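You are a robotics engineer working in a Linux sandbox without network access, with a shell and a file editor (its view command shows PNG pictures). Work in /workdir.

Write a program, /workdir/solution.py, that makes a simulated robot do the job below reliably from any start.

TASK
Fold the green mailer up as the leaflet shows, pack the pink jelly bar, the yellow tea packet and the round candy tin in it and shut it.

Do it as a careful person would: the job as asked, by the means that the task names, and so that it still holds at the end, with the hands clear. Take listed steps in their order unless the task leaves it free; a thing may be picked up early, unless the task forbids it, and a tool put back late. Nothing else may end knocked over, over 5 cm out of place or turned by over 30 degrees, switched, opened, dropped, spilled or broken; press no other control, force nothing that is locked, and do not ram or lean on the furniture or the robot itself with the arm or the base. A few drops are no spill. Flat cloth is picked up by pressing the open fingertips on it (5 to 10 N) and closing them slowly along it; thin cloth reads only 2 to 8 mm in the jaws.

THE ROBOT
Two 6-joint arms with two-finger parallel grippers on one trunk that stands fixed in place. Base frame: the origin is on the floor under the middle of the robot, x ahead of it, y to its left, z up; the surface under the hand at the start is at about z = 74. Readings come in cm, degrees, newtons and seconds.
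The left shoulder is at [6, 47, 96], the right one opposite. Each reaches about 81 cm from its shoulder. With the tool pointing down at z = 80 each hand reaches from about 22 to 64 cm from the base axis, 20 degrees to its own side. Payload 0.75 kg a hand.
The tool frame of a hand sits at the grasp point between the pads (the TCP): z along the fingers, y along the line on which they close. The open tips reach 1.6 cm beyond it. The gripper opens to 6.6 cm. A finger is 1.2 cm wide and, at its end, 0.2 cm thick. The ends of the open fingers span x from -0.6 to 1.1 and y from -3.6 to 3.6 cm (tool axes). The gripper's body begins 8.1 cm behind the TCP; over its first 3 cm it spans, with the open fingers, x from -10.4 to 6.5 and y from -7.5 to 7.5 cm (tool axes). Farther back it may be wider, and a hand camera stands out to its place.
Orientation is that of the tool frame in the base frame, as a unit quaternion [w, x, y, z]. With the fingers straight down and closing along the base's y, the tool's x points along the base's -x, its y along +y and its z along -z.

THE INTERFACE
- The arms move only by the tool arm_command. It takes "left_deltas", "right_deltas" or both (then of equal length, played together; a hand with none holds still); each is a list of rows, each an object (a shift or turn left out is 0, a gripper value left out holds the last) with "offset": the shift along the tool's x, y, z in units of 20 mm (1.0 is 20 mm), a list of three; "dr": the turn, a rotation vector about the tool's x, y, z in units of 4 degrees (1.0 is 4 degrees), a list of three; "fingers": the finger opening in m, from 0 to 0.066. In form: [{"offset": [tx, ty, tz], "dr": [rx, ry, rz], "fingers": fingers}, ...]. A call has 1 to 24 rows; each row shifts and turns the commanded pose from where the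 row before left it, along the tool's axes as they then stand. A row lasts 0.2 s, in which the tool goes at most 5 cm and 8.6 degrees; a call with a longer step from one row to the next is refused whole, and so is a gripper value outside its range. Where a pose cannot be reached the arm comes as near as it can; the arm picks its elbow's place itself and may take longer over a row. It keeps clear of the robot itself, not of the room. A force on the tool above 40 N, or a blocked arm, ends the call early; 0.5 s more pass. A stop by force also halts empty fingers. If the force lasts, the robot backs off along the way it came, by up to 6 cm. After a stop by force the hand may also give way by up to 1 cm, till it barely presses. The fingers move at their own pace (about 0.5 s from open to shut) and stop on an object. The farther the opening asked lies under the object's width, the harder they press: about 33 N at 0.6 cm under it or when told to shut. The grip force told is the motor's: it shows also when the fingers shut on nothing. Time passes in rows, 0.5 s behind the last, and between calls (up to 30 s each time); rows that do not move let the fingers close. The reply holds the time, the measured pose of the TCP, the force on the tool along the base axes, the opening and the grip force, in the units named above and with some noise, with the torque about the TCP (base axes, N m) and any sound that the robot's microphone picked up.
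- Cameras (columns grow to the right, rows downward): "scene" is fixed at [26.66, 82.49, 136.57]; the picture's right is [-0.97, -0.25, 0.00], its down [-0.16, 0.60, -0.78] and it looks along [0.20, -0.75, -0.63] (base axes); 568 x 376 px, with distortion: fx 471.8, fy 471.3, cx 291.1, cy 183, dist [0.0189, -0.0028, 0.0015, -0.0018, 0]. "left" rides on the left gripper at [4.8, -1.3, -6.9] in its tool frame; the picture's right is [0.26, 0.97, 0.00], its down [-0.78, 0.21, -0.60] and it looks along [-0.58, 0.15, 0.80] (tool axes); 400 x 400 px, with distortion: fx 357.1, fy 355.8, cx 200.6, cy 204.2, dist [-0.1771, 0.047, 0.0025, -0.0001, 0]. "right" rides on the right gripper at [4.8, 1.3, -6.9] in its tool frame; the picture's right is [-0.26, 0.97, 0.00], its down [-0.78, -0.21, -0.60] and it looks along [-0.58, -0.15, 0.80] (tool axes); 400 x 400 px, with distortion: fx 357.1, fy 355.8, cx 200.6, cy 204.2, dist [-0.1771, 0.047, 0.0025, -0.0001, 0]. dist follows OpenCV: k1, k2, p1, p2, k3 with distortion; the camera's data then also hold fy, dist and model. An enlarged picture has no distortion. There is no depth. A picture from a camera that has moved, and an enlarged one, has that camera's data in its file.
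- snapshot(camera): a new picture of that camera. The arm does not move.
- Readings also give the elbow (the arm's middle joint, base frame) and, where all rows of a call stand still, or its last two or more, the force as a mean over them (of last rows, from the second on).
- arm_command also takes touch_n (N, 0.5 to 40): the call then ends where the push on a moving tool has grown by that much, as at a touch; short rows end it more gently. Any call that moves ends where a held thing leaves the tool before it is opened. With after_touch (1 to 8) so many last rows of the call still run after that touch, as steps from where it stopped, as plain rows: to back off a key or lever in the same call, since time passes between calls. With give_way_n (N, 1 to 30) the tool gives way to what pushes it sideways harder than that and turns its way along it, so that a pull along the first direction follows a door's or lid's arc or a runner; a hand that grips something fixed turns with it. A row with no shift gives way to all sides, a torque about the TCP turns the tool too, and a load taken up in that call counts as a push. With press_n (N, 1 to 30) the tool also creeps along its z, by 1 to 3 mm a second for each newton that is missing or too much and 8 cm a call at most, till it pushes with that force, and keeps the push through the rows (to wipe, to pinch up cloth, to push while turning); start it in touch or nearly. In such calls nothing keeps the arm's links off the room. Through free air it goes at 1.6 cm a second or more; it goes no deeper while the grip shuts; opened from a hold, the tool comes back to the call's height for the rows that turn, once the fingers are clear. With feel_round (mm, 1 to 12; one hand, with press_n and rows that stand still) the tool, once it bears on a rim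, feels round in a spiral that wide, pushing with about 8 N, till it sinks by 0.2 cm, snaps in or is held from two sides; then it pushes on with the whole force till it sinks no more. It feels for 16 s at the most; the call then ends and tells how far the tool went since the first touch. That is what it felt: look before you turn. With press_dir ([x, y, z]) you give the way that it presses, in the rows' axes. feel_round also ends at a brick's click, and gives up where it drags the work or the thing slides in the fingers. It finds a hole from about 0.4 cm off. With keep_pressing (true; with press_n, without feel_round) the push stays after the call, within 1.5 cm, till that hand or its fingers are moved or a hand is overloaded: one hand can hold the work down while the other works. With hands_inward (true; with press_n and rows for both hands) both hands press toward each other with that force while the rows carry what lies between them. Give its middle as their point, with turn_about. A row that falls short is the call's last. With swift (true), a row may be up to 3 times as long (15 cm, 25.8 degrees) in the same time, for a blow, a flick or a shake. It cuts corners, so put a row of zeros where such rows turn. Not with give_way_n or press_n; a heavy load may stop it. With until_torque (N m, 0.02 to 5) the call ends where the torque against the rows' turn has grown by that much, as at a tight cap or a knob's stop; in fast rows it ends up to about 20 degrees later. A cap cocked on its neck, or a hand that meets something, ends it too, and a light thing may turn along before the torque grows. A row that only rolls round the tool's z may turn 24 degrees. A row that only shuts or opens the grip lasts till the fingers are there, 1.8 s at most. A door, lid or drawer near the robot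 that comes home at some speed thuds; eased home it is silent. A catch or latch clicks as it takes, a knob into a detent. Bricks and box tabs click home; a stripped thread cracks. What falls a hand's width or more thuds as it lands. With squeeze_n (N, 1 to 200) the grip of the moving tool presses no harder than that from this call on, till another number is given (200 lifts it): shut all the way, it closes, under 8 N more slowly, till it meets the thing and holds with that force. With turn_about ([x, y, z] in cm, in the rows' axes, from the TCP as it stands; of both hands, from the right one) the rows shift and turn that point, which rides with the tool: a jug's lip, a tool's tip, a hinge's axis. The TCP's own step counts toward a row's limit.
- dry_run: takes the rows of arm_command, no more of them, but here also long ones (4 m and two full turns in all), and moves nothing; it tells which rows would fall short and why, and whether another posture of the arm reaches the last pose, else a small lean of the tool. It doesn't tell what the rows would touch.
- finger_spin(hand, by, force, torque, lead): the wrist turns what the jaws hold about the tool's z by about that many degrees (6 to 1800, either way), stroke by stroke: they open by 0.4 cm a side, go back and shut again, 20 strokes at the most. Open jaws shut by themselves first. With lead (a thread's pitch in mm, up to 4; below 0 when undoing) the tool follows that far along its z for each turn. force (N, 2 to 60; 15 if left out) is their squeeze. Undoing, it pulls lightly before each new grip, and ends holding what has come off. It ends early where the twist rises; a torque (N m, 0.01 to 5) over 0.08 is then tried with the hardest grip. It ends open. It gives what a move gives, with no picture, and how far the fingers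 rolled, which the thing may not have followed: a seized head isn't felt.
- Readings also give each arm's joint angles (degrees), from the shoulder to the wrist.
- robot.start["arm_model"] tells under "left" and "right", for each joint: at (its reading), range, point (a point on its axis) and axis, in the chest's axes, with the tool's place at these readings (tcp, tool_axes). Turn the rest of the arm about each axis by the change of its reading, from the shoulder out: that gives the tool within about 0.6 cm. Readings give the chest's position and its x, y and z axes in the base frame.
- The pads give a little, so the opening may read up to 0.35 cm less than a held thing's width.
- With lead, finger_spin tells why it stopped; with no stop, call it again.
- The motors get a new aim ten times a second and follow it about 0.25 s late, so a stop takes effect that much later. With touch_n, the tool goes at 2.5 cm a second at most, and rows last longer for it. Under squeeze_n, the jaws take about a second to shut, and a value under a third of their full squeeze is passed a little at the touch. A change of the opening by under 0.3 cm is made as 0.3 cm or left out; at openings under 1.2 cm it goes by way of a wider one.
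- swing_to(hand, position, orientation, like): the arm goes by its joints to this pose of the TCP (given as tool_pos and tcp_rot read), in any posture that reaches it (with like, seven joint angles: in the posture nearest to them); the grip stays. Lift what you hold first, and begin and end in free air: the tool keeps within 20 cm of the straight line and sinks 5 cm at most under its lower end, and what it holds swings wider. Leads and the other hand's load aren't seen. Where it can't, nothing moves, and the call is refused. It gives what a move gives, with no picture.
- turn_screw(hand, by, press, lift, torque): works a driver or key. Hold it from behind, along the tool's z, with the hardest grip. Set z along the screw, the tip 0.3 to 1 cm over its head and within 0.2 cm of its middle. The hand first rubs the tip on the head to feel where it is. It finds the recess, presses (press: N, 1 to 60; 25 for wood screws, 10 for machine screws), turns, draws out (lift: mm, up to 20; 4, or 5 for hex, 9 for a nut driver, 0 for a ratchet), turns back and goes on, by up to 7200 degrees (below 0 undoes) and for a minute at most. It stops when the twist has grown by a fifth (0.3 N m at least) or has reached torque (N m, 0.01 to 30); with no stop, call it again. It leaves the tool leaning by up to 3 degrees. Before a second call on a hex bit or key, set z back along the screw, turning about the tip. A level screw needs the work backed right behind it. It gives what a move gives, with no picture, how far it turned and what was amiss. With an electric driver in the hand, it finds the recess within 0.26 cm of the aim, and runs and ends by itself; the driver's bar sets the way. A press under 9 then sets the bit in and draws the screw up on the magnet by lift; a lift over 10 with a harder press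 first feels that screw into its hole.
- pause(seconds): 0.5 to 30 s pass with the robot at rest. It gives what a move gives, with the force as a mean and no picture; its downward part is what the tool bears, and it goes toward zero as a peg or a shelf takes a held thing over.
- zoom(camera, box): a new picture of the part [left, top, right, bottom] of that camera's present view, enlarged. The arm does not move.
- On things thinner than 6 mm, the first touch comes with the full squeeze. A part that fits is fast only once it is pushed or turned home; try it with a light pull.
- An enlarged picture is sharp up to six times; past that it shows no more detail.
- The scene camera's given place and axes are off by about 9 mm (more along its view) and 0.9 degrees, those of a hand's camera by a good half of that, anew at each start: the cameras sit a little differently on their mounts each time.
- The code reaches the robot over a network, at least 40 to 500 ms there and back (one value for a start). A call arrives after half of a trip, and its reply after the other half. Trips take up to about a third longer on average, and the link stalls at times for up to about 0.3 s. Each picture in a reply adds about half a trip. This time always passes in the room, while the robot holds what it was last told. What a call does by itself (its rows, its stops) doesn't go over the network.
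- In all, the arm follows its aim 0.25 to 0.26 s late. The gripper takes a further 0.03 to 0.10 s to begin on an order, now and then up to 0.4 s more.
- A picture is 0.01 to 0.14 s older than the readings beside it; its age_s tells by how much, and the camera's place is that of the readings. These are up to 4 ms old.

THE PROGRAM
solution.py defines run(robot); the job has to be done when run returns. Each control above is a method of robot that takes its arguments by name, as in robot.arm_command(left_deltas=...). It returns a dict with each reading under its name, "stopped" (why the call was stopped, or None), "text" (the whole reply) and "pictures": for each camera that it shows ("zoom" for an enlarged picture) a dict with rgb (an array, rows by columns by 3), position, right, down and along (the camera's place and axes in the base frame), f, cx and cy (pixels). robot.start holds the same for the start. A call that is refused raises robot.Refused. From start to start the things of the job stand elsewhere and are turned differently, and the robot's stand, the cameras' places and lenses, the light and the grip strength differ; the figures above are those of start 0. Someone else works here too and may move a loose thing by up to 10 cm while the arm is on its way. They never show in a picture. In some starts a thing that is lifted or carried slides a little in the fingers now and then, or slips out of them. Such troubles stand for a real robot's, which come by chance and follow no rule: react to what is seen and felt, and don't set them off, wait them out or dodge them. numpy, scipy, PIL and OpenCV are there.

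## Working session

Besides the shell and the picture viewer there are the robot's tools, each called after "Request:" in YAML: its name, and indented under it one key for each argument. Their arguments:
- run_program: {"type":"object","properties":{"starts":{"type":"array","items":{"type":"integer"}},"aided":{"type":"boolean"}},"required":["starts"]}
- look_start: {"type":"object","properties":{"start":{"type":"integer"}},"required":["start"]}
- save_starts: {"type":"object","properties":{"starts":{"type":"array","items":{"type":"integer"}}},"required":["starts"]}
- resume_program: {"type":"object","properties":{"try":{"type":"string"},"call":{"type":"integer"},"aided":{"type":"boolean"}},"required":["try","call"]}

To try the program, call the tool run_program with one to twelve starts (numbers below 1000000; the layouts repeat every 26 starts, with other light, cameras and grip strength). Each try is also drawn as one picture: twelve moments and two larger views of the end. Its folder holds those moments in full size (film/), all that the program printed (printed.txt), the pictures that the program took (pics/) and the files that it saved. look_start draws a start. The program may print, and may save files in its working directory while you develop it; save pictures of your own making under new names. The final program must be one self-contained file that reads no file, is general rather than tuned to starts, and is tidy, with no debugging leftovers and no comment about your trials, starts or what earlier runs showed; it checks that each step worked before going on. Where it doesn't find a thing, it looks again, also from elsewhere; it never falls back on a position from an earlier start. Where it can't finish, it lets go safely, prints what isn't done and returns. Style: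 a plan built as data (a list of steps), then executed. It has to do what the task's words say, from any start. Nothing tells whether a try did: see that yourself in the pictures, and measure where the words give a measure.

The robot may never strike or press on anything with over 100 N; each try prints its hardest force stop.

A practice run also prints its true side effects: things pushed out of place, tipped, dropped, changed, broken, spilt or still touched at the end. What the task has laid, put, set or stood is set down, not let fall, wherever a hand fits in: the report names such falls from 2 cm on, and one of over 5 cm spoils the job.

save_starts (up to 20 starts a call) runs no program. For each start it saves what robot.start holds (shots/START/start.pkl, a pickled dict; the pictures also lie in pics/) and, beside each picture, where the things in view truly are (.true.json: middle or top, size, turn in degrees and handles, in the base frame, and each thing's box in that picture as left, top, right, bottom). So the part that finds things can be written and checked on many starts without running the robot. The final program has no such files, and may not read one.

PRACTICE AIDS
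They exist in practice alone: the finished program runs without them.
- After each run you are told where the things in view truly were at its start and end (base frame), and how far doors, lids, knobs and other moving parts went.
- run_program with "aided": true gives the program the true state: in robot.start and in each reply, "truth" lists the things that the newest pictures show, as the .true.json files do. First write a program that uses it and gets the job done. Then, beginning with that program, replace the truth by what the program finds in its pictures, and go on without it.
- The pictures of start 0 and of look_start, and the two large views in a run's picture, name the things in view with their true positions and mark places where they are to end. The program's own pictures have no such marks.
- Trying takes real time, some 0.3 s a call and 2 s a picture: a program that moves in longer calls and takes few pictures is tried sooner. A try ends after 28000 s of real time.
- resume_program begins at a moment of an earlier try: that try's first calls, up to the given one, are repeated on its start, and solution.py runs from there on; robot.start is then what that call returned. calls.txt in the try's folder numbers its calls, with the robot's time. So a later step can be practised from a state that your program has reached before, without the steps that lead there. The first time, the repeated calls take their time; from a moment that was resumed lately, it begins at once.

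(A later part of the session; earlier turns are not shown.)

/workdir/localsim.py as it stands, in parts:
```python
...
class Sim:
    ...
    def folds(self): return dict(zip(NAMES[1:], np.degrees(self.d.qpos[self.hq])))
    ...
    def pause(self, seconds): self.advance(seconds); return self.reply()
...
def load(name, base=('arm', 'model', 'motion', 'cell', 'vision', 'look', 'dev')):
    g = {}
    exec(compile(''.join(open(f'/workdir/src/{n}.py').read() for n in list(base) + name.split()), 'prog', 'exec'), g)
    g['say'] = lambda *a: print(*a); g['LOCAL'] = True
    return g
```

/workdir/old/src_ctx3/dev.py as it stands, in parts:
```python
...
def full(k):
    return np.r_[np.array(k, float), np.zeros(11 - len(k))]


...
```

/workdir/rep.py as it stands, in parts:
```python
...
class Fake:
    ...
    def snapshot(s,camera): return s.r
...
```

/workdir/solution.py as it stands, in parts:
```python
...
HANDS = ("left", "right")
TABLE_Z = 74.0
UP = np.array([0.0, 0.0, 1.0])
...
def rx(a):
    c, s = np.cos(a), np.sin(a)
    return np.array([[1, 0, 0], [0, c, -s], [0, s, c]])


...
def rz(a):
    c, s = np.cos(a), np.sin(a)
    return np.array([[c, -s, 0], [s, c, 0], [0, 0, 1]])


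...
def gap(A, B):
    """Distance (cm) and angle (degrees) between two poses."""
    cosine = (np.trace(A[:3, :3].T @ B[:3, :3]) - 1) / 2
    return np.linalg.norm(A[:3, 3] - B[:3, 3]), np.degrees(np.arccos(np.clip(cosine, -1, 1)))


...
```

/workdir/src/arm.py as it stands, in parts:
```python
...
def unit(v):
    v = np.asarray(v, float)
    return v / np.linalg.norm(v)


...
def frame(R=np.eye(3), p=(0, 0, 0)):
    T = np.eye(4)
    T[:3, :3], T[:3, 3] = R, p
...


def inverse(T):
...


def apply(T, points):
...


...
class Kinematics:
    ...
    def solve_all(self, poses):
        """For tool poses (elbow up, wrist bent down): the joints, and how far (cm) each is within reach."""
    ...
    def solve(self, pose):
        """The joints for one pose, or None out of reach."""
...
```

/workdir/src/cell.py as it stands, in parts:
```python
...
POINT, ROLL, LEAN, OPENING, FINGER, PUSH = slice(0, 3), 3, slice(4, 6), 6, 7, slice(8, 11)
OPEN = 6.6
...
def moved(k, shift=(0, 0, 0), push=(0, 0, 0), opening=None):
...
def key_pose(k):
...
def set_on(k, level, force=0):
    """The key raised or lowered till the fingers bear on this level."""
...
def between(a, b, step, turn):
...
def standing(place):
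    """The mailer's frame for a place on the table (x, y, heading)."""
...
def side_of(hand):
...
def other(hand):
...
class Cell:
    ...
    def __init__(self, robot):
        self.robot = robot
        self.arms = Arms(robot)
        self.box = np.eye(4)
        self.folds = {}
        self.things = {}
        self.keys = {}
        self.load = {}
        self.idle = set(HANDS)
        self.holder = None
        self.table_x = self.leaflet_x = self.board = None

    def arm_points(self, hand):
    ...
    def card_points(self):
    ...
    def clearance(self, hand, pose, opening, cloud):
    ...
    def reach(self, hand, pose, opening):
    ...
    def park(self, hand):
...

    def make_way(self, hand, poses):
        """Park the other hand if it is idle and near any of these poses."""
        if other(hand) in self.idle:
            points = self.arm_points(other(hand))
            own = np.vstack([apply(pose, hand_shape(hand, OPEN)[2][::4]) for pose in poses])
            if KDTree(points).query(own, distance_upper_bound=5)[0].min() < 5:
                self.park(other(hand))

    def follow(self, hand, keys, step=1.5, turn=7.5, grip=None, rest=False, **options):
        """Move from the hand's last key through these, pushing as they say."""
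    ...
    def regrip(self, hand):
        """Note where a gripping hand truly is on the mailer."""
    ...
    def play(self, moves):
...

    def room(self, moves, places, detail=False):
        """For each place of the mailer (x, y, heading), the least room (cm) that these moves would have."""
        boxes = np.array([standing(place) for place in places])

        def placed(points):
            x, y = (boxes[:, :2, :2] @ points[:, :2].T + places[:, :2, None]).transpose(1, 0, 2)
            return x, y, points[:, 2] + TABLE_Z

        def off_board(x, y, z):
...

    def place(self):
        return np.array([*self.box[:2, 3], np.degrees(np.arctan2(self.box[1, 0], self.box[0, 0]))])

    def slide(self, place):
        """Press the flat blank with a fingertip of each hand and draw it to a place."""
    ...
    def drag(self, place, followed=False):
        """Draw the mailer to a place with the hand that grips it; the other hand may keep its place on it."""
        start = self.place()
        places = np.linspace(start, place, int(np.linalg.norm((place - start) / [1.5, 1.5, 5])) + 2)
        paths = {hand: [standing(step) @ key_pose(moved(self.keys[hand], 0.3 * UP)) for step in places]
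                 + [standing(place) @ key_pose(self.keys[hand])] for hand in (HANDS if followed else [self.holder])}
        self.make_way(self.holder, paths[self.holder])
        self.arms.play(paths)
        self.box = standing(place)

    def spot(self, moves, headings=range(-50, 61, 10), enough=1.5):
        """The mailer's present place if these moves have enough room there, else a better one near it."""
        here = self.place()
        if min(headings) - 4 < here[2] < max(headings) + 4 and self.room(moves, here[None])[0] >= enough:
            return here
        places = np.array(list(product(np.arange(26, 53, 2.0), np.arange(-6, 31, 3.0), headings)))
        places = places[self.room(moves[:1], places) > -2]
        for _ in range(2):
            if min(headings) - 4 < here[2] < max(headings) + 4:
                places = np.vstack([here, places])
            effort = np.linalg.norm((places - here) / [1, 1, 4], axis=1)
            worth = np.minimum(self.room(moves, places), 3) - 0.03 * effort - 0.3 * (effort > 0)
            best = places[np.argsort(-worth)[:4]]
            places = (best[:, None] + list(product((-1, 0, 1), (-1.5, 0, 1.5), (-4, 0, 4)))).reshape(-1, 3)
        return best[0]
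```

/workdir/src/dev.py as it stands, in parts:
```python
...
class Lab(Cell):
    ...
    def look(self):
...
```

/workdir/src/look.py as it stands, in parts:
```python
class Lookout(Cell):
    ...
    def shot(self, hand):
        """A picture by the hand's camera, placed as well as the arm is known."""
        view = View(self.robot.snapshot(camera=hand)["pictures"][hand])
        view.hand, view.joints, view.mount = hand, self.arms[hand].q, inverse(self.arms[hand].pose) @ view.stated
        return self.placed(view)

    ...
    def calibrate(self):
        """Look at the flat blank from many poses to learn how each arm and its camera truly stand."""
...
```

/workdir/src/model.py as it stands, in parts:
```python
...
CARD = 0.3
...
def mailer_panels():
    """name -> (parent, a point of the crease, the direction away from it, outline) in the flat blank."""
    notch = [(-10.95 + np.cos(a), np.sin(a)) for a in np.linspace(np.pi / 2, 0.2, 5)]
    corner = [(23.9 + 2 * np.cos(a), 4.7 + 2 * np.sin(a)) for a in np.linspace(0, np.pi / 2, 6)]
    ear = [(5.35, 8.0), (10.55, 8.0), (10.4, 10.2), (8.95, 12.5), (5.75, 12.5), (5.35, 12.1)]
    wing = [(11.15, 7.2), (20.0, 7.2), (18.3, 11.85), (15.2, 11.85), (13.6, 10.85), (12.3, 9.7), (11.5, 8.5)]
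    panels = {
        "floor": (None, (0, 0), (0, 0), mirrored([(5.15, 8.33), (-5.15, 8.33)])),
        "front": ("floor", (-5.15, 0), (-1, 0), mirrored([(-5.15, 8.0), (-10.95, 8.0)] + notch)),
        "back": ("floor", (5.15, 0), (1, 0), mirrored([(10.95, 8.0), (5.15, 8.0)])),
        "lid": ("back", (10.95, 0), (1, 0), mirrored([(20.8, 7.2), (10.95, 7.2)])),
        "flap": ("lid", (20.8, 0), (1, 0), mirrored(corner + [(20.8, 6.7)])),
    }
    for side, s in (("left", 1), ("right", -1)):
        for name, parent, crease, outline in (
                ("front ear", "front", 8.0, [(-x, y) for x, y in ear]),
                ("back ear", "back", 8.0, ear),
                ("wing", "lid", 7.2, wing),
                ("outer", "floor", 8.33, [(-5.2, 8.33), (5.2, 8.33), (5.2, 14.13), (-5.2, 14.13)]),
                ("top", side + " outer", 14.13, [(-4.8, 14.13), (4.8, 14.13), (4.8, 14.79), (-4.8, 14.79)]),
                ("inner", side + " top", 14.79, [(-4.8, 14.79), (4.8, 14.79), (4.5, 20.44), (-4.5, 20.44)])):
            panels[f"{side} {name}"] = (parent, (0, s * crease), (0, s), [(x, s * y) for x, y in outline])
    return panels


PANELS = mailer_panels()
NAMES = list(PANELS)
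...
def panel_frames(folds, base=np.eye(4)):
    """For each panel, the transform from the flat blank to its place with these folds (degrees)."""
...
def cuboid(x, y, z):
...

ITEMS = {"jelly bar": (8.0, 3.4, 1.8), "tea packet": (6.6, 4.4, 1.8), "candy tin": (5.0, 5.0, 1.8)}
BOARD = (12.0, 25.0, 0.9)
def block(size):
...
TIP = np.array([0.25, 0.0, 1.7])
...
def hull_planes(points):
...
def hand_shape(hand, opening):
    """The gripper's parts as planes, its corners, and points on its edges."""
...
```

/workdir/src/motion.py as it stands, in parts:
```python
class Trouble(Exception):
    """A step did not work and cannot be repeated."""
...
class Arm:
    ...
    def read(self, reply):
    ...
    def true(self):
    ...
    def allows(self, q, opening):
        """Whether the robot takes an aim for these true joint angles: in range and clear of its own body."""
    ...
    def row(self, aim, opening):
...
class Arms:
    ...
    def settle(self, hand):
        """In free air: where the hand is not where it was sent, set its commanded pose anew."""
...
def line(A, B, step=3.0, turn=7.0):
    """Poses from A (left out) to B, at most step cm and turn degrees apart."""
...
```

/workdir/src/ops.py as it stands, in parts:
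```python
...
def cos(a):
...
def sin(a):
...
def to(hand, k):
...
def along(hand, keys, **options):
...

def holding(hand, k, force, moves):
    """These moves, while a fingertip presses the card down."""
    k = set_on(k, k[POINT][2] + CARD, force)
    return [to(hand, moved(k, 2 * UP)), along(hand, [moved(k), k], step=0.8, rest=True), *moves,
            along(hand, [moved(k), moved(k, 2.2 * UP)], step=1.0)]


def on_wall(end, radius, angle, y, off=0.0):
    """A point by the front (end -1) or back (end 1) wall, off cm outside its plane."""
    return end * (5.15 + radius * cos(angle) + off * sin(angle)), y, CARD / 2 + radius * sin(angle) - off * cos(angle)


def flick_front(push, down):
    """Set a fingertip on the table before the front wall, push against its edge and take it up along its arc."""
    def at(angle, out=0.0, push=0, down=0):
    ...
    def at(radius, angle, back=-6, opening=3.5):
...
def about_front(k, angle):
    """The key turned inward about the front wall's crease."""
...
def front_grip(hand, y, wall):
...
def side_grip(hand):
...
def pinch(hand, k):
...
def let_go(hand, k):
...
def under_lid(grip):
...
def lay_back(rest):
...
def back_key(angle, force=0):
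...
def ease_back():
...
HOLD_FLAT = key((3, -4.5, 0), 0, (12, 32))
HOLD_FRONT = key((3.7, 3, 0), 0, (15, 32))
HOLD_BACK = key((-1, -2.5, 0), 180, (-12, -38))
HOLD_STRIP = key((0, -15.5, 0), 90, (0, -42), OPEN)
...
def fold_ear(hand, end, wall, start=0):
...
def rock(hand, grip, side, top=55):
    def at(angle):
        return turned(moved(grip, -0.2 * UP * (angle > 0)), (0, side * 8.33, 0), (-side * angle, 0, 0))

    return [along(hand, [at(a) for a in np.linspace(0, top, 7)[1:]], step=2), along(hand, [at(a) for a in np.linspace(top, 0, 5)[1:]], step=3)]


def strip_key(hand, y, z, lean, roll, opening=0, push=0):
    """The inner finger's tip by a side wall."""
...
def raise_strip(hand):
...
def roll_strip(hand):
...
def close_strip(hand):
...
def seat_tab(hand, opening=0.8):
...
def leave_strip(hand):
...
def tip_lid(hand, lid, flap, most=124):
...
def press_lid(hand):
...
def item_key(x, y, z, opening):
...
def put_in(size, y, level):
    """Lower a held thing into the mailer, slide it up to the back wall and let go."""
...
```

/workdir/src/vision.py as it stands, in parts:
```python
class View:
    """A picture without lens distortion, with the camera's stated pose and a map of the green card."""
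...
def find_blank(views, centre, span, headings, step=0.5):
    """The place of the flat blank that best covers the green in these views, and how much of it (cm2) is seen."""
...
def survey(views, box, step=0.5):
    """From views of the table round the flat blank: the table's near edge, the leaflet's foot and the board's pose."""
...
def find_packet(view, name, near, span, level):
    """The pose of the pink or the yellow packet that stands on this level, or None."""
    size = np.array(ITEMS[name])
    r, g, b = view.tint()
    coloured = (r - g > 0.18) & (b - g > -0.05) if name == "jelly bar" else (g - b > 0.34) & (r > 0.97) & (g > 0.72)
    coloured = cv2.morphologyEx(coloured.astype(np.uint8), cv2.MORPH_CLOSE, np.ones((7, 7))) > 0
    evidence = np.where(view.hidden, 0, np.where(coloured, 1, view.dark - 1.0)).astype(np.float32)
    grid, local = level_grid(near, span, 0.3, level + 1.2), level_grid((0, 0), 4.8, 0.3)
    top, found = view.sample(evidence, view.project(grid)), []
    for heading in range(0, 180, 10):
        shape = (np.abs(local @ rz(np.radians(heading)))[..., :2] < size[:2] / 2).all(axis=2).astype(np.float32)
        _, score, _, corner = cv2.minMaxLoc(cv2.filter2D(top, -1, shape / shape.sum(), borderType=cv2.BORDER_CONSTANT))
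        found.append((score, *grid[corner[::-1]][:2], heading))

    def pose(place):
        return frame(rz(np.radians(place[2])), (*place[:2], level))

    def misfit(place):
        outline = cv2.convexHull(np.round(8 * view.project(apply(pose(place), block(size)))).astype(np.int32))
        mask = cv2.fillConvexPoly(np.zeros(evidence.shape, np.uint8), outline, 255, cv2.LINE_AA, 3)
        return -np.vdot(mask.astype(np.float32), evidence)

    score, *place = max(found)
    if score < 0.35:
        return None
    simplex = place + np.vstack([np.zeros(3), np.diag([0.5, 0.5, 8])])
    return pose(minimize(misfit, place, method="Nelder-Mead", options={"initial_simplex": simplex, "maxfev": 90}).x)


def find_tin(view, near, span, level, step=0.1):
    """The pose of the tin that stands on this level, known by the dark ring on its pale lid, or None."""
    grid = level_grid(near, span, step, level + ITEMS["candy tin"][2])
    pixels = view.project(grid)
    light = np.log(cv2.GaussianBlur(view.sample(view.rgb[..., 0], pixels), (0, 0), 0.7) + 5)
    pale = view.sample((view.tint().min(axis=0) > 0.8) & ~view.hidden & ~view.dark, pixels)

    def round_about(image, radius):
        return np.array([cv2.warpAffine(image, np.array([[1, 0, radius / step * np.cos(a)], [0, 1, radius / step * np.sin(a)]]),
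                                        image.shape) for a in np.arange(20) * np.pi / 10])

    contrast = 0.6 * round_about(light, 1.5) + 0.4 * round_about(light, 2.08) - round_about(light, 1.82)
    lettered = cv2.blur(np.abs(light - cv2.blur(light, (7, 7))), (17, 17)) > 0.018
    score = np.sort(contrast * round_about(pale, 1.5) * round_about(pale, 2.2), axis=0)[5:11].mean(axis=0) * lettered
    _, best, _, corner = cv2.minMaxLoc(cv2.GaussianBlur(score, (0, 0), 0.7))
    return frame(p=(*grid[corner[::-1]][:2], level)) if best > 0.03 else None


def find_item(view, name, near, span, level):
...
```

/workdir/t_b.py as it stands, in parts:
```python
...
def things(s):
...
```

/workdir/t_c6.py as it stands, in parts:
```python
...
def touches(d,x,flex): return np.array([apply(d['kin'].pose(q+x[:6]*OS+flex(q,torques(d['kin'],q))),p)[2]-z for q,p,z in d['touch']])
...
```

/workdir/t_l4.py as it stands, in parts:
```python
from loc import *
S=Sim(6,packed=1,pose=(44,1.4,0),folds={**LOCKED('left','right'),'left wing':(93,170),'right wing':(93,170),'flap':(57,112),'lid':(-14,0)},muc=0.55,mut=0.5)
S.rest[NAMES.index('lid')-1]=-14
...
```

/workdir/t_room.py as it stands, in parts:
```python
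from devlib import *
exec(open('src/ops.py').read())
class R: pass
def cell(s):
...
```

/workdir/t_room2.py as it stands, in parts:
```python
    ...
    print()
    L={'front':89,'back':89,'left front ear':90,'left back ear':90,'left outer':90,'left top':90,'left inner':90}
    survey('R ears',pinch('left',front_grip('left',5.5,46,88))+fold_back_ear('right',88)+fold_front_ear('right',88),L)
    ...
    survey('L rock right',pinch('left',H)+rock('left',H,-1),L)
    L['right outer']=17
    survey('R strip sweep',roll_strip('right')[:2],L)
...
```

```bash
cd /workdir && cp -r src old/src_ctx12 && python - <<'E'
import re
s=open('src/cell.py').read()
a=s.index('    def room(self, moves, places, detail=False):'); b=s.index('    def place(self):')
s=s[:a]+'''    def margins(self, places, points):
        """For each place of the mailer (x, y, heading): how far these points of its frame keep from the robot's body,
        from the leaflet and from the board with its things."""
        turn = np.radians(places[:, 2:])
        x = places[:, :1] + np.cos(turn) * points[:, 0] - np.sin(turn) * points[:, 1]
        y = places[:, 1:2] + np.sin(turn) * points[:, 0] + np.cos(turn) * points[:, 1]
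        height = points[:, 2]
        u, v = (np.abs(row[0] * x + row[1] * y + row[3]) for row in inverse(self.board)[:2])
        outside = np.maximum(u - BOARD[0] / 2, v - BOARD[1] / 2)
        return np.array([np.maximum(x - 18.4, height - 10.4), self.leaflet_x + 0.3 * height - x,
                         np.minimum(np.maximum(outside, height - 1), np.maximum(outside + 1.5, height - 2.8))]).min(axis=2)

    def card_room(self, places):
        frames = panel_frames(self.folds)
        corners = np.vstack([apply(frames[name], np.insert(PANELS[name][3], 2, 0, axis=1)) for name in NAMES])
        return np.vstack([self.margins(places, corners) + [[0.9], [1], [-0.5]], places[:, 0] - self.table_x - 3])

    def hand_rooms(self, hand, moves, places):
        """For each place of the mailer: the room that this hand's moves have in its joints' ranges and among things."""
        arm, keys = self.arms[hand], []
        for mover, stops, options in moves:
            for k in stops if mover == hand else ():
                keys += [k] if options is None or not keys else between(keys[-1], k, 6, 15)
        if not keys:
            return np.full((1, len(places)), 9.0)
        boxes, poses = np.array([standing(place) for place in places]), np.array([key_pose(k) for k in keys])
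        q, spare = arm.kin.solve_all(boxes[:, None] @ poses)
        q = np.degrees(q - arm.offset)
        joints = np.array([(spare - 1) / 1.5, (68.5 - q[..., 1]) / 2, (170 - np.abs(q[..., [3, 5]]).max(axis=2)) / 5,
                           np.minimum(q[..., 4] - 8, 120 - q[..., 4]) / 3]).min(axis=2)
        points = np.vstack([apply(pose, hand_shape(hand, round(k[OPENING]))[1]) for pose, k in zip(poses, keys)])
        pressed = np.array([(*k[:2], 0, 1) for k in keys if k[PUSH][2] < 0] or [(20, 0, 0, 1)])
        return np.vstack([joints, self.margins(places, points[points[:, 2] < 14]),
                          (boxes[:, 0] @ pressed.T).min(axis=1) - self.table_x + 1])

    def room(self, moves, places=None):
        """The least room (cm) that these moves have where the mailer stands, or that they and the card would have
        at each of these places."""
        where = self.place()[None] if places is None else places
        rooms = np.vstack([self.hand_rooms(hand, moves, where) for hand in HANDS])
        return rooms.min() if places is None else np.vstack([rooms, self.card_room(places)]).min(axis=0)

'''+s[b:]
a=s.index('    def spot(self, moves')
s=s[:a]+'''    def spot(self, moves, headings=range(-50, 61, 10), enough=1.5):
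        """The mailer's present place if these moves have enough room there, else a better one near it; and the room."""
        here = self.place()
        allowed = min(headings) - 4 < here[2] < max(headings) + 4
        if allowed and self.room(moves) >= enough:
            return here, self.room(moves)
        places = np.array(list(product(np.arange(26, 53, 2.0), np.arange(-6, 31, 3.0), headings)))
        rough = self.room([(hand, keys[-1:], None) for hand, keys, _ in moves], places)
        places = places[rough > min(rough.max(), 2) - 3]
        for _ in range(2):
            places = np.vstack([here, places]) if allowed else places
            effort, rooms = np.linalg.norm((places - here) / [1, 1, 4], axis=1), self.room(moves, places)
            order = np.argsort(0.03 * effort + 0.4 * (effort > 0) - np.minimum(rooms, 3))
            best = places[order[0]], rooms[order[0]]
            places = (places[order[:4], None] + list(product((-1, 0, 1), (-1.5, 0, 1.5), (-4, 0, 4)))).reshape(-1, 3)
        return best
'''
s=s.replace('''        self.folds = {}
''','''        self.folds = dict.fromkeys(NAMES[1:], 0.0)
''')
s=s.replace('''        paths = {hand: [standing(step) @ key_pose(moved(self.keys[hand], 0.3 * UP)) for step in places]
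                 + [standing(place) @ key_pose(self.keys[hand])] for hand in (HANDS if followed else [self.holder])}
        self.make_way(self.holder, paths[self.holder])
        self.arms.play(paths)
        self.box = standing(place)
''','''        paths = {hand: [standing(step) @ key_pose(moved(self.keys[hand], 0.3 * UP)) for step in places]
                 + [standing(place) @ key_pose(moved(self.keys[hand], -0.1 * UP))]
                 for hand in (HANDS if followed else [self.holder])}
        self.make_way(self.holder, paths[self.holder], apply(standing(place) @ inverse(self.box), self.card_points()[::9]))
        self.arms.play(paths)
        self.box = self.arms[self.holder].true @ inverse(key_pose(self.keys[self.holder]))
        self.box = standing(self.place())
''')
s=s.replace('''    def make_way(self, hand, poses):
        """Park the other hand if it is idle and near any of these poses."""
        if other(hand) in self.idle:
            points = self.arm_points(other(hand))
            own = np.vstack([apply(pose, hand_shape(hand, OPEN)[2][::4]) for pose in poses])
            if KDTree(points).query(own, distance_upper_bound=5)[0].min() < 5:
''','''    def make_way(self, hand, poses, *clouds):
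        """Park the other hand if it is idle and near any of these poses or points."""
        if other(hand) in self.idle:
            own = np.vstack([*clouds, *(apply(pose, hand_shape(hand, OPEN)[2][::4]) for pose in poses)])
            if KDTree(self.arm_points(other(hand))).query(own, distance_upper_bound=5)[0].min() < 5:
''')
open('src/cell.py','w').write(s)
s=open('src/ops.py').read()
a=s.index('def holding('); b=s.index('def on_wall')
s=s[:a]+'''def press_on(hand, k, force):
    """Set a fingertip on the flat card and hold it down."""
    k = set_on(k, CARD, force)
    return [to(hand, moved(k, 2 * UP)), along(hand, [moved(k), k], step=0.8, rest=True)]


def lift_off(hand, k):
    return [along(hand, [moved(k), moved(k, 2.2 * UP)], step=1.0)]


'''+s[b:]
s=s.replace('''    return [along(hand, [at(a) for a in np.linspace(0, top, 7)[1:]], step=2), along(hand, [at(a) for a in np.linspace(top, 0, 5)[1:]], step=3)]
''','''    return [along(hand, [at(a) for a in np.linspace(0, top, 7)[1:]], step=2),
            along(hand, [at(a) for a in np.linspace(top, 0, 5)[1:]], step=3),
            along(hand, [moved(grip, opening=1.6)] * 3 + [grip] * 3, rest=True)]
''')
open('src/ops.py','w').write(s)
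E
cat > src/task.py <<'E'


class Packer(Lookout):
    """The steps of the job. Each begins from the mailer as last seen, so it can be tried again."""

    def __init__(self, robot):
        super().__init__(robot)
        self.attempt = 0
        self.by_side = False
        self.items = {}

    def press(self, hand, k, force):
        self.play(press_on(hand, k, force))
        self.staying.add(hand)

    def lift(self, hand):
        self.play(lift_off(hand, self.keys[hand]))
        self.staying.discard(hand)

    def grip_key(self, hand, by_side=False):
        y = 1.5 if self.folds[hand + " front ear"] > 30 else 4.5
        return side_grip(hand) if by_side else front_grip(hand, y, self.folds["front"])

    def take(self, hand, by_side=False):
        self.play(pinch(hand, self.grip_key(hand, by_side)))
        self.holder, self.by_side = hand, by_side
        self.staying.add(hand)
        self.check_grip()

    def check_grip(self):
        arm, (thin, thick) = self.arms[self.holder], (0.55, 1.25) if self.by_side else (0.1, 0.5)
        if not thin < arm.width < thick or arm.grip < 15:
            raise Trouble(f"the {self.holder} hand has no grip on the mailer")
        self.look()
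        self.regrip(self.holder)

    def release(self):
        if self.holder:
            self.play(let_go(self.holder, self.keys[self.holder]))
            self.staying.discard(self.holder)
            self.holder = None

    def grip(self, hand, by_side=False):
        """Have this hand hold the mailer by its front wall, or by the side wall on its side."""
        if (self.holder, self.by_side) != (hand, by_side):
            self.make_room(pinch(hand, self.grip_key(hand, by_side)), 0.4)
            self.take(hand, by_side)

    def set_front(self, angle):
        """Lean the gripped front wall to this angle."""
        k = self.keys[self.holder]
        x, _, z = key_pose(k)[:3, 1]
        self.follow(self.holder, [about_front(k, angle - np.degrees(np.arctan2(x, z)) % 180)], turn=3, rest=True)
        self.folds["front"] = angle

    def kept(self, hands):
        return [to(hand, self.keys[hand]) for hand in hands]

    def bring(self, moves, followed=False):
        """With the hand that grips it, bring the mailer to where these moves have room; says whether it moved."""
        place, _ = self.spot(self.kept(HANDS if followed else [self.holder]) + moves)
        if np.all(place == self.place()):
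            return False
        self.drag(place, followed)
        return True

    def work(self, moves):
        """Bring the mailer to where these moves have room, and make them."""
        if self.bring(moves):
            self.look()
        self.play(moves)

    def make_room(self, moves, enough=1.0):
        """Leave the mailer standing free where these moves have room."""
        if not self.holder and self.room(moves) < min(enough, self.spot(moves)[1] - 0.5):
            self.take(max(HANDS, key=lambda hand: self.room(pinch(hand, self.grip_key(hand)))))
        if self.holder:
            self.bring(let_go(self.holder, self.keys[self.holder]) + moves)
            self.release()
            self.look("front")

    def explore(self):
        for hand in HANDS:
            self.arms.settle(hand)
        views = [View(self.robot.snapshot(camera=name)["pictures"][name]) for name in ("scene", *HANDS)]
        place, seen = find_blank(views, (38, 5), 28, range(-180, 180, 4))
        self.box = standing(place)
        self.leaflet_x = max(59, self.card_points()[:, 0].max())
        views = self.calibrate()
        self.table_x, self.leaflet_x, self.board = survey(views, self.box)
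        self.things["board"] = apply(self.board, slab(BOARD))

    def start_front(self):
        push, down = ((6, 3), (8, 3), (5, 1.5), (7, 5))[self.attempt % 4]
        moves = press_on("left", HOLD_FLAT, 17) + flick_front(push, down) + press_on("left", HOLD_FRONT, 15) + crease_front()
        for _ in range(4):
            place, room = self.spot(moves, range(0, 21, 5))
            if np.all(place == self.place()):
                break
            self.slide(place)
            self.look()
        self.press("left", HOLD_FLAT, 17)
        self.look()
        self.play(flick_front(push, down))
        self.lift("left")

    def crease_front(self):
        self.press("left", HOLD_FRONT, 15)
        self.look()
        self.play(crease_front())
        self.lift("left")

    def raise_back(self):
        self.grip("right")
        self.set_front(self.folds["front"] + 8)
        if self.bring(under_lid(self.keys["right"]) + press_on("right", HOLD_BACK, 15) + raise_back()):
            self.look()
        self.play(under_lid(self.keys["right"]))
        self.release()
        self.press("right", HOLD_BACK, 15)
        self.play(raise_back())
        self.lift("right")

    def crease_back(self):
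        rest, hold = self.folds["back"], press_on("right", HOLD_STRIP, 16)
        self.make_room(hold + lay_back(rest) + [to("right", back_key(angle)) for angle in (125, 160)] + ease_back())
        self.press("right", HOLD_STRIP, 16)
        self.play(lay_back(rest))
        self.staying.add("left")
        self.lift("right")
        self.folds["back"] = 138
        self.look("back")
        start = self.folds["back"]
        self.play([to("right", back_key(start - 25)), along("right", [back_key(start)], step=1.0)])
        for stage in range(1, 12):
            self.follow("right", [back_key(start + 3 * stage, min(4 + 1.5 * stage, 20))] * 2, step=1.0)
            tip = apply(inverse(self.box) @ self.arms["right"].true, cuboid((-0.35, 0.85), (-0.2, 0.2), TIP[2:]))
            if np.degrees(np.arctan2(tip[:, 2] - CARD, tip[:, 0] - 5.15)).max() > 156 + 2 * self.attempt:
                break
        self.follow("right", [back_key(start), back_key(start - 25)], step=1.0)
        self.press("right", HOLD_STRIP, 16)
        self.play(ease_back())
        self.staying.discard("left")
        self.lift("right")

    def fold_ears(self, hand):
        self.grip(other(hand))
        self.set_front(87)
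        moves = []
        for end, wall in ((1, "back"), (-1, "front")):
            if self.folds[f"{hand} {wall} ear"] < 84:
                moves += fold_ear(hand, end, self.folds[wall], self.folds[f"{hand} {wall} ear"])
        self.work(moves)

    def start_side(self, side):
        """Roll the mailer onto this side's strip, which starts the outer wall's fold."""
        hand, top = other(side), 62 + 4 * self.attempt
        self.grip(hand)
        self.set_front(self.front_rest + 4 * (self.folds[hand + " inner"] < 60))
        self.bring(rock(hand, self.keys[hand], side_of(side), top))
        self.make_way(hand, [], self.card_points()[::9] + 14 * UP)
        self.play(rock(hand, self.keys[hand], side_of(side), top))

    def roll_side(self, hand):
        self.grip(other(hand))
        self.regrip(self.holder)
        self.set_front(88.5)
        rest = roll_strip(hand) + close_strip(hand) + seat_tab(hand) + leave_strip(hand)
        whole = self.spot(self.kept([self.holder]) + raise_strip(hand) + rest)[1] > 0.4
        if self.bring(raise_strip(hand) + rest * int(whole)):
            self.look()
        self.play(raise_strip(hand))
        if not whole:
            self.bring(rest, followed=True)
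        self.arms.text = ""
        self.play(roll_strip(hand))
        for opening in (0.8, 0.7, 0.85, 0.8):
            self.play(close_strip(hand))
            if self.arms[hand].width < 1.2:
                self.play(seat_tab(hand, opening))
            if "click" in self.arms.text:
                break
            self.play(lower_strip(hand, self.arms[hand].width + 0.3))
        self.play(leave_strip(hand))

    def open_lid(self):
        self.grip("left")
        self.work(open_lid("right", self.folds["lid"]))

    def fold_flap(self):
        self.grip("left", by_side=True)
        self.work(fold_flap("right", self.folds["lid"]))

    def bend_wing(self, hand):
        self.grip(other(hand), by_side=True)
        bend = bend_wing(hand, self.folds["lid"], self.folds[hand + " wing"])
        if self.bring(bend + fold_wing(hand, self.folds["lid"])):
            self.look()
        self.play(bend)

    def fold_wing(self, hand):
        self.grip(other(hand), by_side=True)
        self.work(fold_wing(hand, self.folds["lid"], self.folds[hand + " wing"]))

    def shut_lid(self):
        self.grip("right", by_side=True)
        tip, rest = tip_lid("left", self.folds["lid"], self.folds["flap"]), shut_lid("left") + press_lid("left")
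        if self.bring(let_go("right", self.keys["right"]) + tip + rest):
            self.look()
        self.play(tip)
        self.release()
        self.folds.update(lid=25, flap=124)
        self.park("right")
        self.play(rest)

    def level_at(self, point):
        """The height of what a thing at this point would stand on."""
        if np.all(np.abs(apply(inverse(self.board), point)[:2]) < np.array(BOARD[:2]) / 2):
            return TABLE_Z + BOARD[2]
        return TABLE_Z + CARD * np.all(np.abs(apply(inverse(self.box), point)[:2]) < (5.15, 7.6))

    def note(self, view, name, near, span):
        """Look for an item in a view and keep its pose; says whether it is there."""
        pose = find_item(view, name, near, span, self.level_at(near))
        if pose is not None and pose[2, 3] != self.level_at(pose[:3, 3]):
            pose = find_item(view, name, pose[:3, 3], 4, self.level_at(pose[:3, 3]))
        if pose is not None:
            self.items[name] = pose
            self.things[name] = apply(pose, slab(ITEMS[name]))
        return pose is not None

    def find(self, name):
        """Look from above: over the board, round it, and on the way to the mailer."""
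        board, box = self.board[:3, 3], self.box[:3, 3]
        for target in (board, (board + box) / 2, box, board + (-10, 0, 0), board + (10, 0, 0), board + (0, -12, 0)):
            with suppress(Trouble):
                self.turn_to("right", target, FROM_ABOVE)
                view = self.shot("right")
                for neighbour in set(ITEMS) - set(self.packed) - {name}:
                    self.note(view, neighbour, target, 20)
                if self.note(view, name, target, 20):
                    return
        raise Trouble(f"the {name} is not found")

    def grasp(self, name):
        """The best of the ways to take an item: the hand's pose, and the same in the item's frame."""
        arm, size = self.arms["right"], ITEMS[name]
        cloud = np.vstack([self.card_points(), *(points for thing, points in self.things.items() if thing not in (name, "board"))])
        options = []
        for turn, tilt in product(range(0, 360, 20 if name == "candy tin" else 180), (0, -10, 10, -18, 18)):
            hold = frame(rx(np.radians(tilt)), (0, 0, 0.4 + abs(tilt) / 20)) @ key_pose(item_key(0, 0, -0.4, 0))
            pose = self.items[name] @ frame(rz(np.radians(turn))) @ hold
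            if all(arm.allows(arm.kin.solve(frame(p=up * UP) @ pose), OPEN) for up in (0, 8)):
                twist = abs(np.degrees(arm.kin.solve(pose)[5]))
                clear = min(self.clearance("right", pose, min(size[1] + 2.2, OPEN), cloud), 0.8)
                options.append((clear - abs(tilt) / 20 - twist / 400, pose, hold))
        if not options:
            raise Trouble(f"the {name} is out of reach")
        return max(options, key=lambda option: option[0])[1:]

    def pick(self, name):
        """Come down on an item, looking at it on the way, and lift it. Gives the hand's pose in the item's frame."""
        arm, size = self.arms["right"], ITEMS[name]
        self.idle.discard("right")
        for _ in range(4):
            before = self.items[name]
            self.reach("right", frame(p=5 * UP) @ self.grasp(name)[0], OPEN)
            if not self.note(self.shot("right"), name, before[:3, 3], 5):
                self.find(name)
            elif gap(before, self.items[name])[0] < 1.2:
                break
        pose, hold = self.grasp(name)
        opening = min(size[1] + 2.2, OPEN)
        self.arms.play({"right": line(arm.true, frame(p=2.5 * UP) @ pose, 1.5) + line(frame(p=2.5 * UP) @ pose, pose, 1.0)},
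                       {"right": opening})
        self.arms.play({"right": [pose] * 2}, {"right": 0}, rest=False, squeeze_n=4.5)
        for _ in range(3):
            if arm.width > size[1] + 0.1:
                self.arms.take(self.robot.pause(seconds=1))
        self.things.pop(name)
        self.arms.play({"right": line(pose, frame(p=2.5 * UP) @ pose, 1.3)}, rest=False)
        return hold

    def check_held(self, name):
        if not -0.7 < self.arms["right"].width - ITEMS[name][1] < 0.5:
            raise Trouble(f"the {name} is not in the hand")

    def pack(self, name, y, level):
        size = ITEMS[name]
        self.make_room(put_in(size, y, level) + pinch("left", side_grip("left")))
        self.find(name)
        hold = self.pick(name)
        self.check_held(name)
        body = apply(inverse(hold), block(size))
        self.load["right"] = hull_planes(body), body
        self.staying.add("right")
        self.look()
        for move in put_in(size, y, level, hold):
            if self.arms["right"].opening == 0:
                self.check_held(name)
            self.play([move])
        self.load.clear()
        self.staying.discard("right")
        self.packed.append(name)

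    def verify(self, goal):
        if goal:
            self.folds.update({name: expected for name, (expected, _, _) in goal.items()})
            self.look(*goal)
        for name, (_, low, high) in goal.items():
            if not low <= self.folds[name] <= high:
                raise Trouble(f"the {name} panel stands at {self.folds[name]:.0f} degrees")

    def back_off(self, hand):
        """Open the fingers a little and draw the hand away from whatever it touches."""
        arm = self.arms[hand]
        start, inward = arm.true, unit((arm.kin.shoulder - arm.true[:3, 3]) * [1, 1, 0])
        for shift in (UP - 6 * start[:3, 2], 6 * UP, 5 * UP + 3 * inward, 5 * UP + (3, 0, 0)):
            with suppress(Trouble):
                self.arms.play({hand: [start] * 3 + line(start, frame(p=shift) @ start, 1.5)},
                               {hand: arm.width + 2}, squeeze_n=200)
                break
        self.idle.add(hand)

    def let_all_go(self):
        for hand in sorted(set(HANDS) - self.idle, key=lambda hand: hand in self.staying):
            self.back_off(hand)
        self.holder = None
        self.staying.clear()
        self.load.clear()


def locked(side):
    return {f"{side} outer": (90, 84, 96), f"{side} top": (82, 65, 105), f"{side} inner": (96, 75, 115)}


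def ears(side):
    return {f"{side} {wall} ear": (88, 83, 110) for wall in ("front", "back")}


# Each step: what it does, its method and arguments, and the folds that must be seen after it (expected, least, most).
PLAN = [
    ("find the mailer and the board", Packer.explore, (), {}),
    ("start the front wall's fold", Packer.start_front, (), {"front": (23, 16, 110)}),
    ("fold the front wall up", Packer.crease_front, (), {"front": (77, 62, 100)}),
    ("start the back wall's fold", Packer.raise_back, (), {"back": (40, 28, 100)}),
    ("fold the back wall up", Packer.crease_back, (), {"back": (86, 82, 95)}),
    ("fold the left ears in", Packer.fold_ears, ("left",), ears("left")),
    ("fold the right ears in", Packer.fold_ears, ("right",), ears("right")),
    ("start the right side wall's fold", Packer.start_side, ("right",), {"right outer": (25, 16, 100)}),
    ("roll the right side wall in and lock it", Packer.roll_side, ("right",), locked("right")),
    ("lean the lid back", Packer.open_lid, (), {"lid": (-14, -30, -6)}),
    ("start the left side wall's fold", Packer.start_side, ("left",), {"left outer": (25, 16, 100)}),
    ("roll the left side wall in and lock it", Packer.roll_side, ("left",), locked("left")),
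    ("pack the jelly bar", Packer.pack, ("jelly bar", 2.8, CARD), {}),
    ("pack the tea packet", Packer.pack, ("tea packet", -2.3, CARD), {}),
    ("pack the candy tin", Packer.pack, ("candy tin", 0, 2.1), {}),
    ("fold the flap in", Packer.fold_flap, (), {"flap": (57, 40, 80)}),
    ("start the right wing's fold", Packer.bend_wing, ("right",), {"right wing": (43, 30, 110)}),
    ("fold the right wing in", Packer.fold_wing, ("right",), {"right wing": (92, 84, 115)}),
    ("start the left wing's fold", Packer.bend_wing, ("left",), {"left wing": (43, 30, 110)}),
    ("fold the left wing in", Packer.fold_wing, ("left",), {"left wing": (92, 84, 115)}),
    ("shut the lid", Packer.shut_lid, (), {"lid": (90, 85, 100)}),
]


def carry_out(packer, step, arguments, goal):
    """Try a step a few times; gives what was amiss the last time, or None once it has worked."""
    for packer.attempt in range(4):
        try:
            if packer.attempt and packer.board is not None:
                packer.look(*goal)
            step(packer, *arguments)
            packer.verify(goal)
            return None
        except (Trouble, packer.robot.Refused) as trouble:
            amiss = trouble
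            packer.let_all_go()
    return amiss


def run(robot):
    packer = Packer(robot)
    for number, (_, *step) in enumerate(PLAN):
        if amiss := carry_out(packer, *step):
            print(f"Stopped: {amiss}. Not done: " + "; ".join(words for words, *_ in PLAN[number:]) + ".")
            break
    for hand in HANDS:
        with suppress(Trouble):
            packer.park(hand)
E
```

```text
(no output)
```

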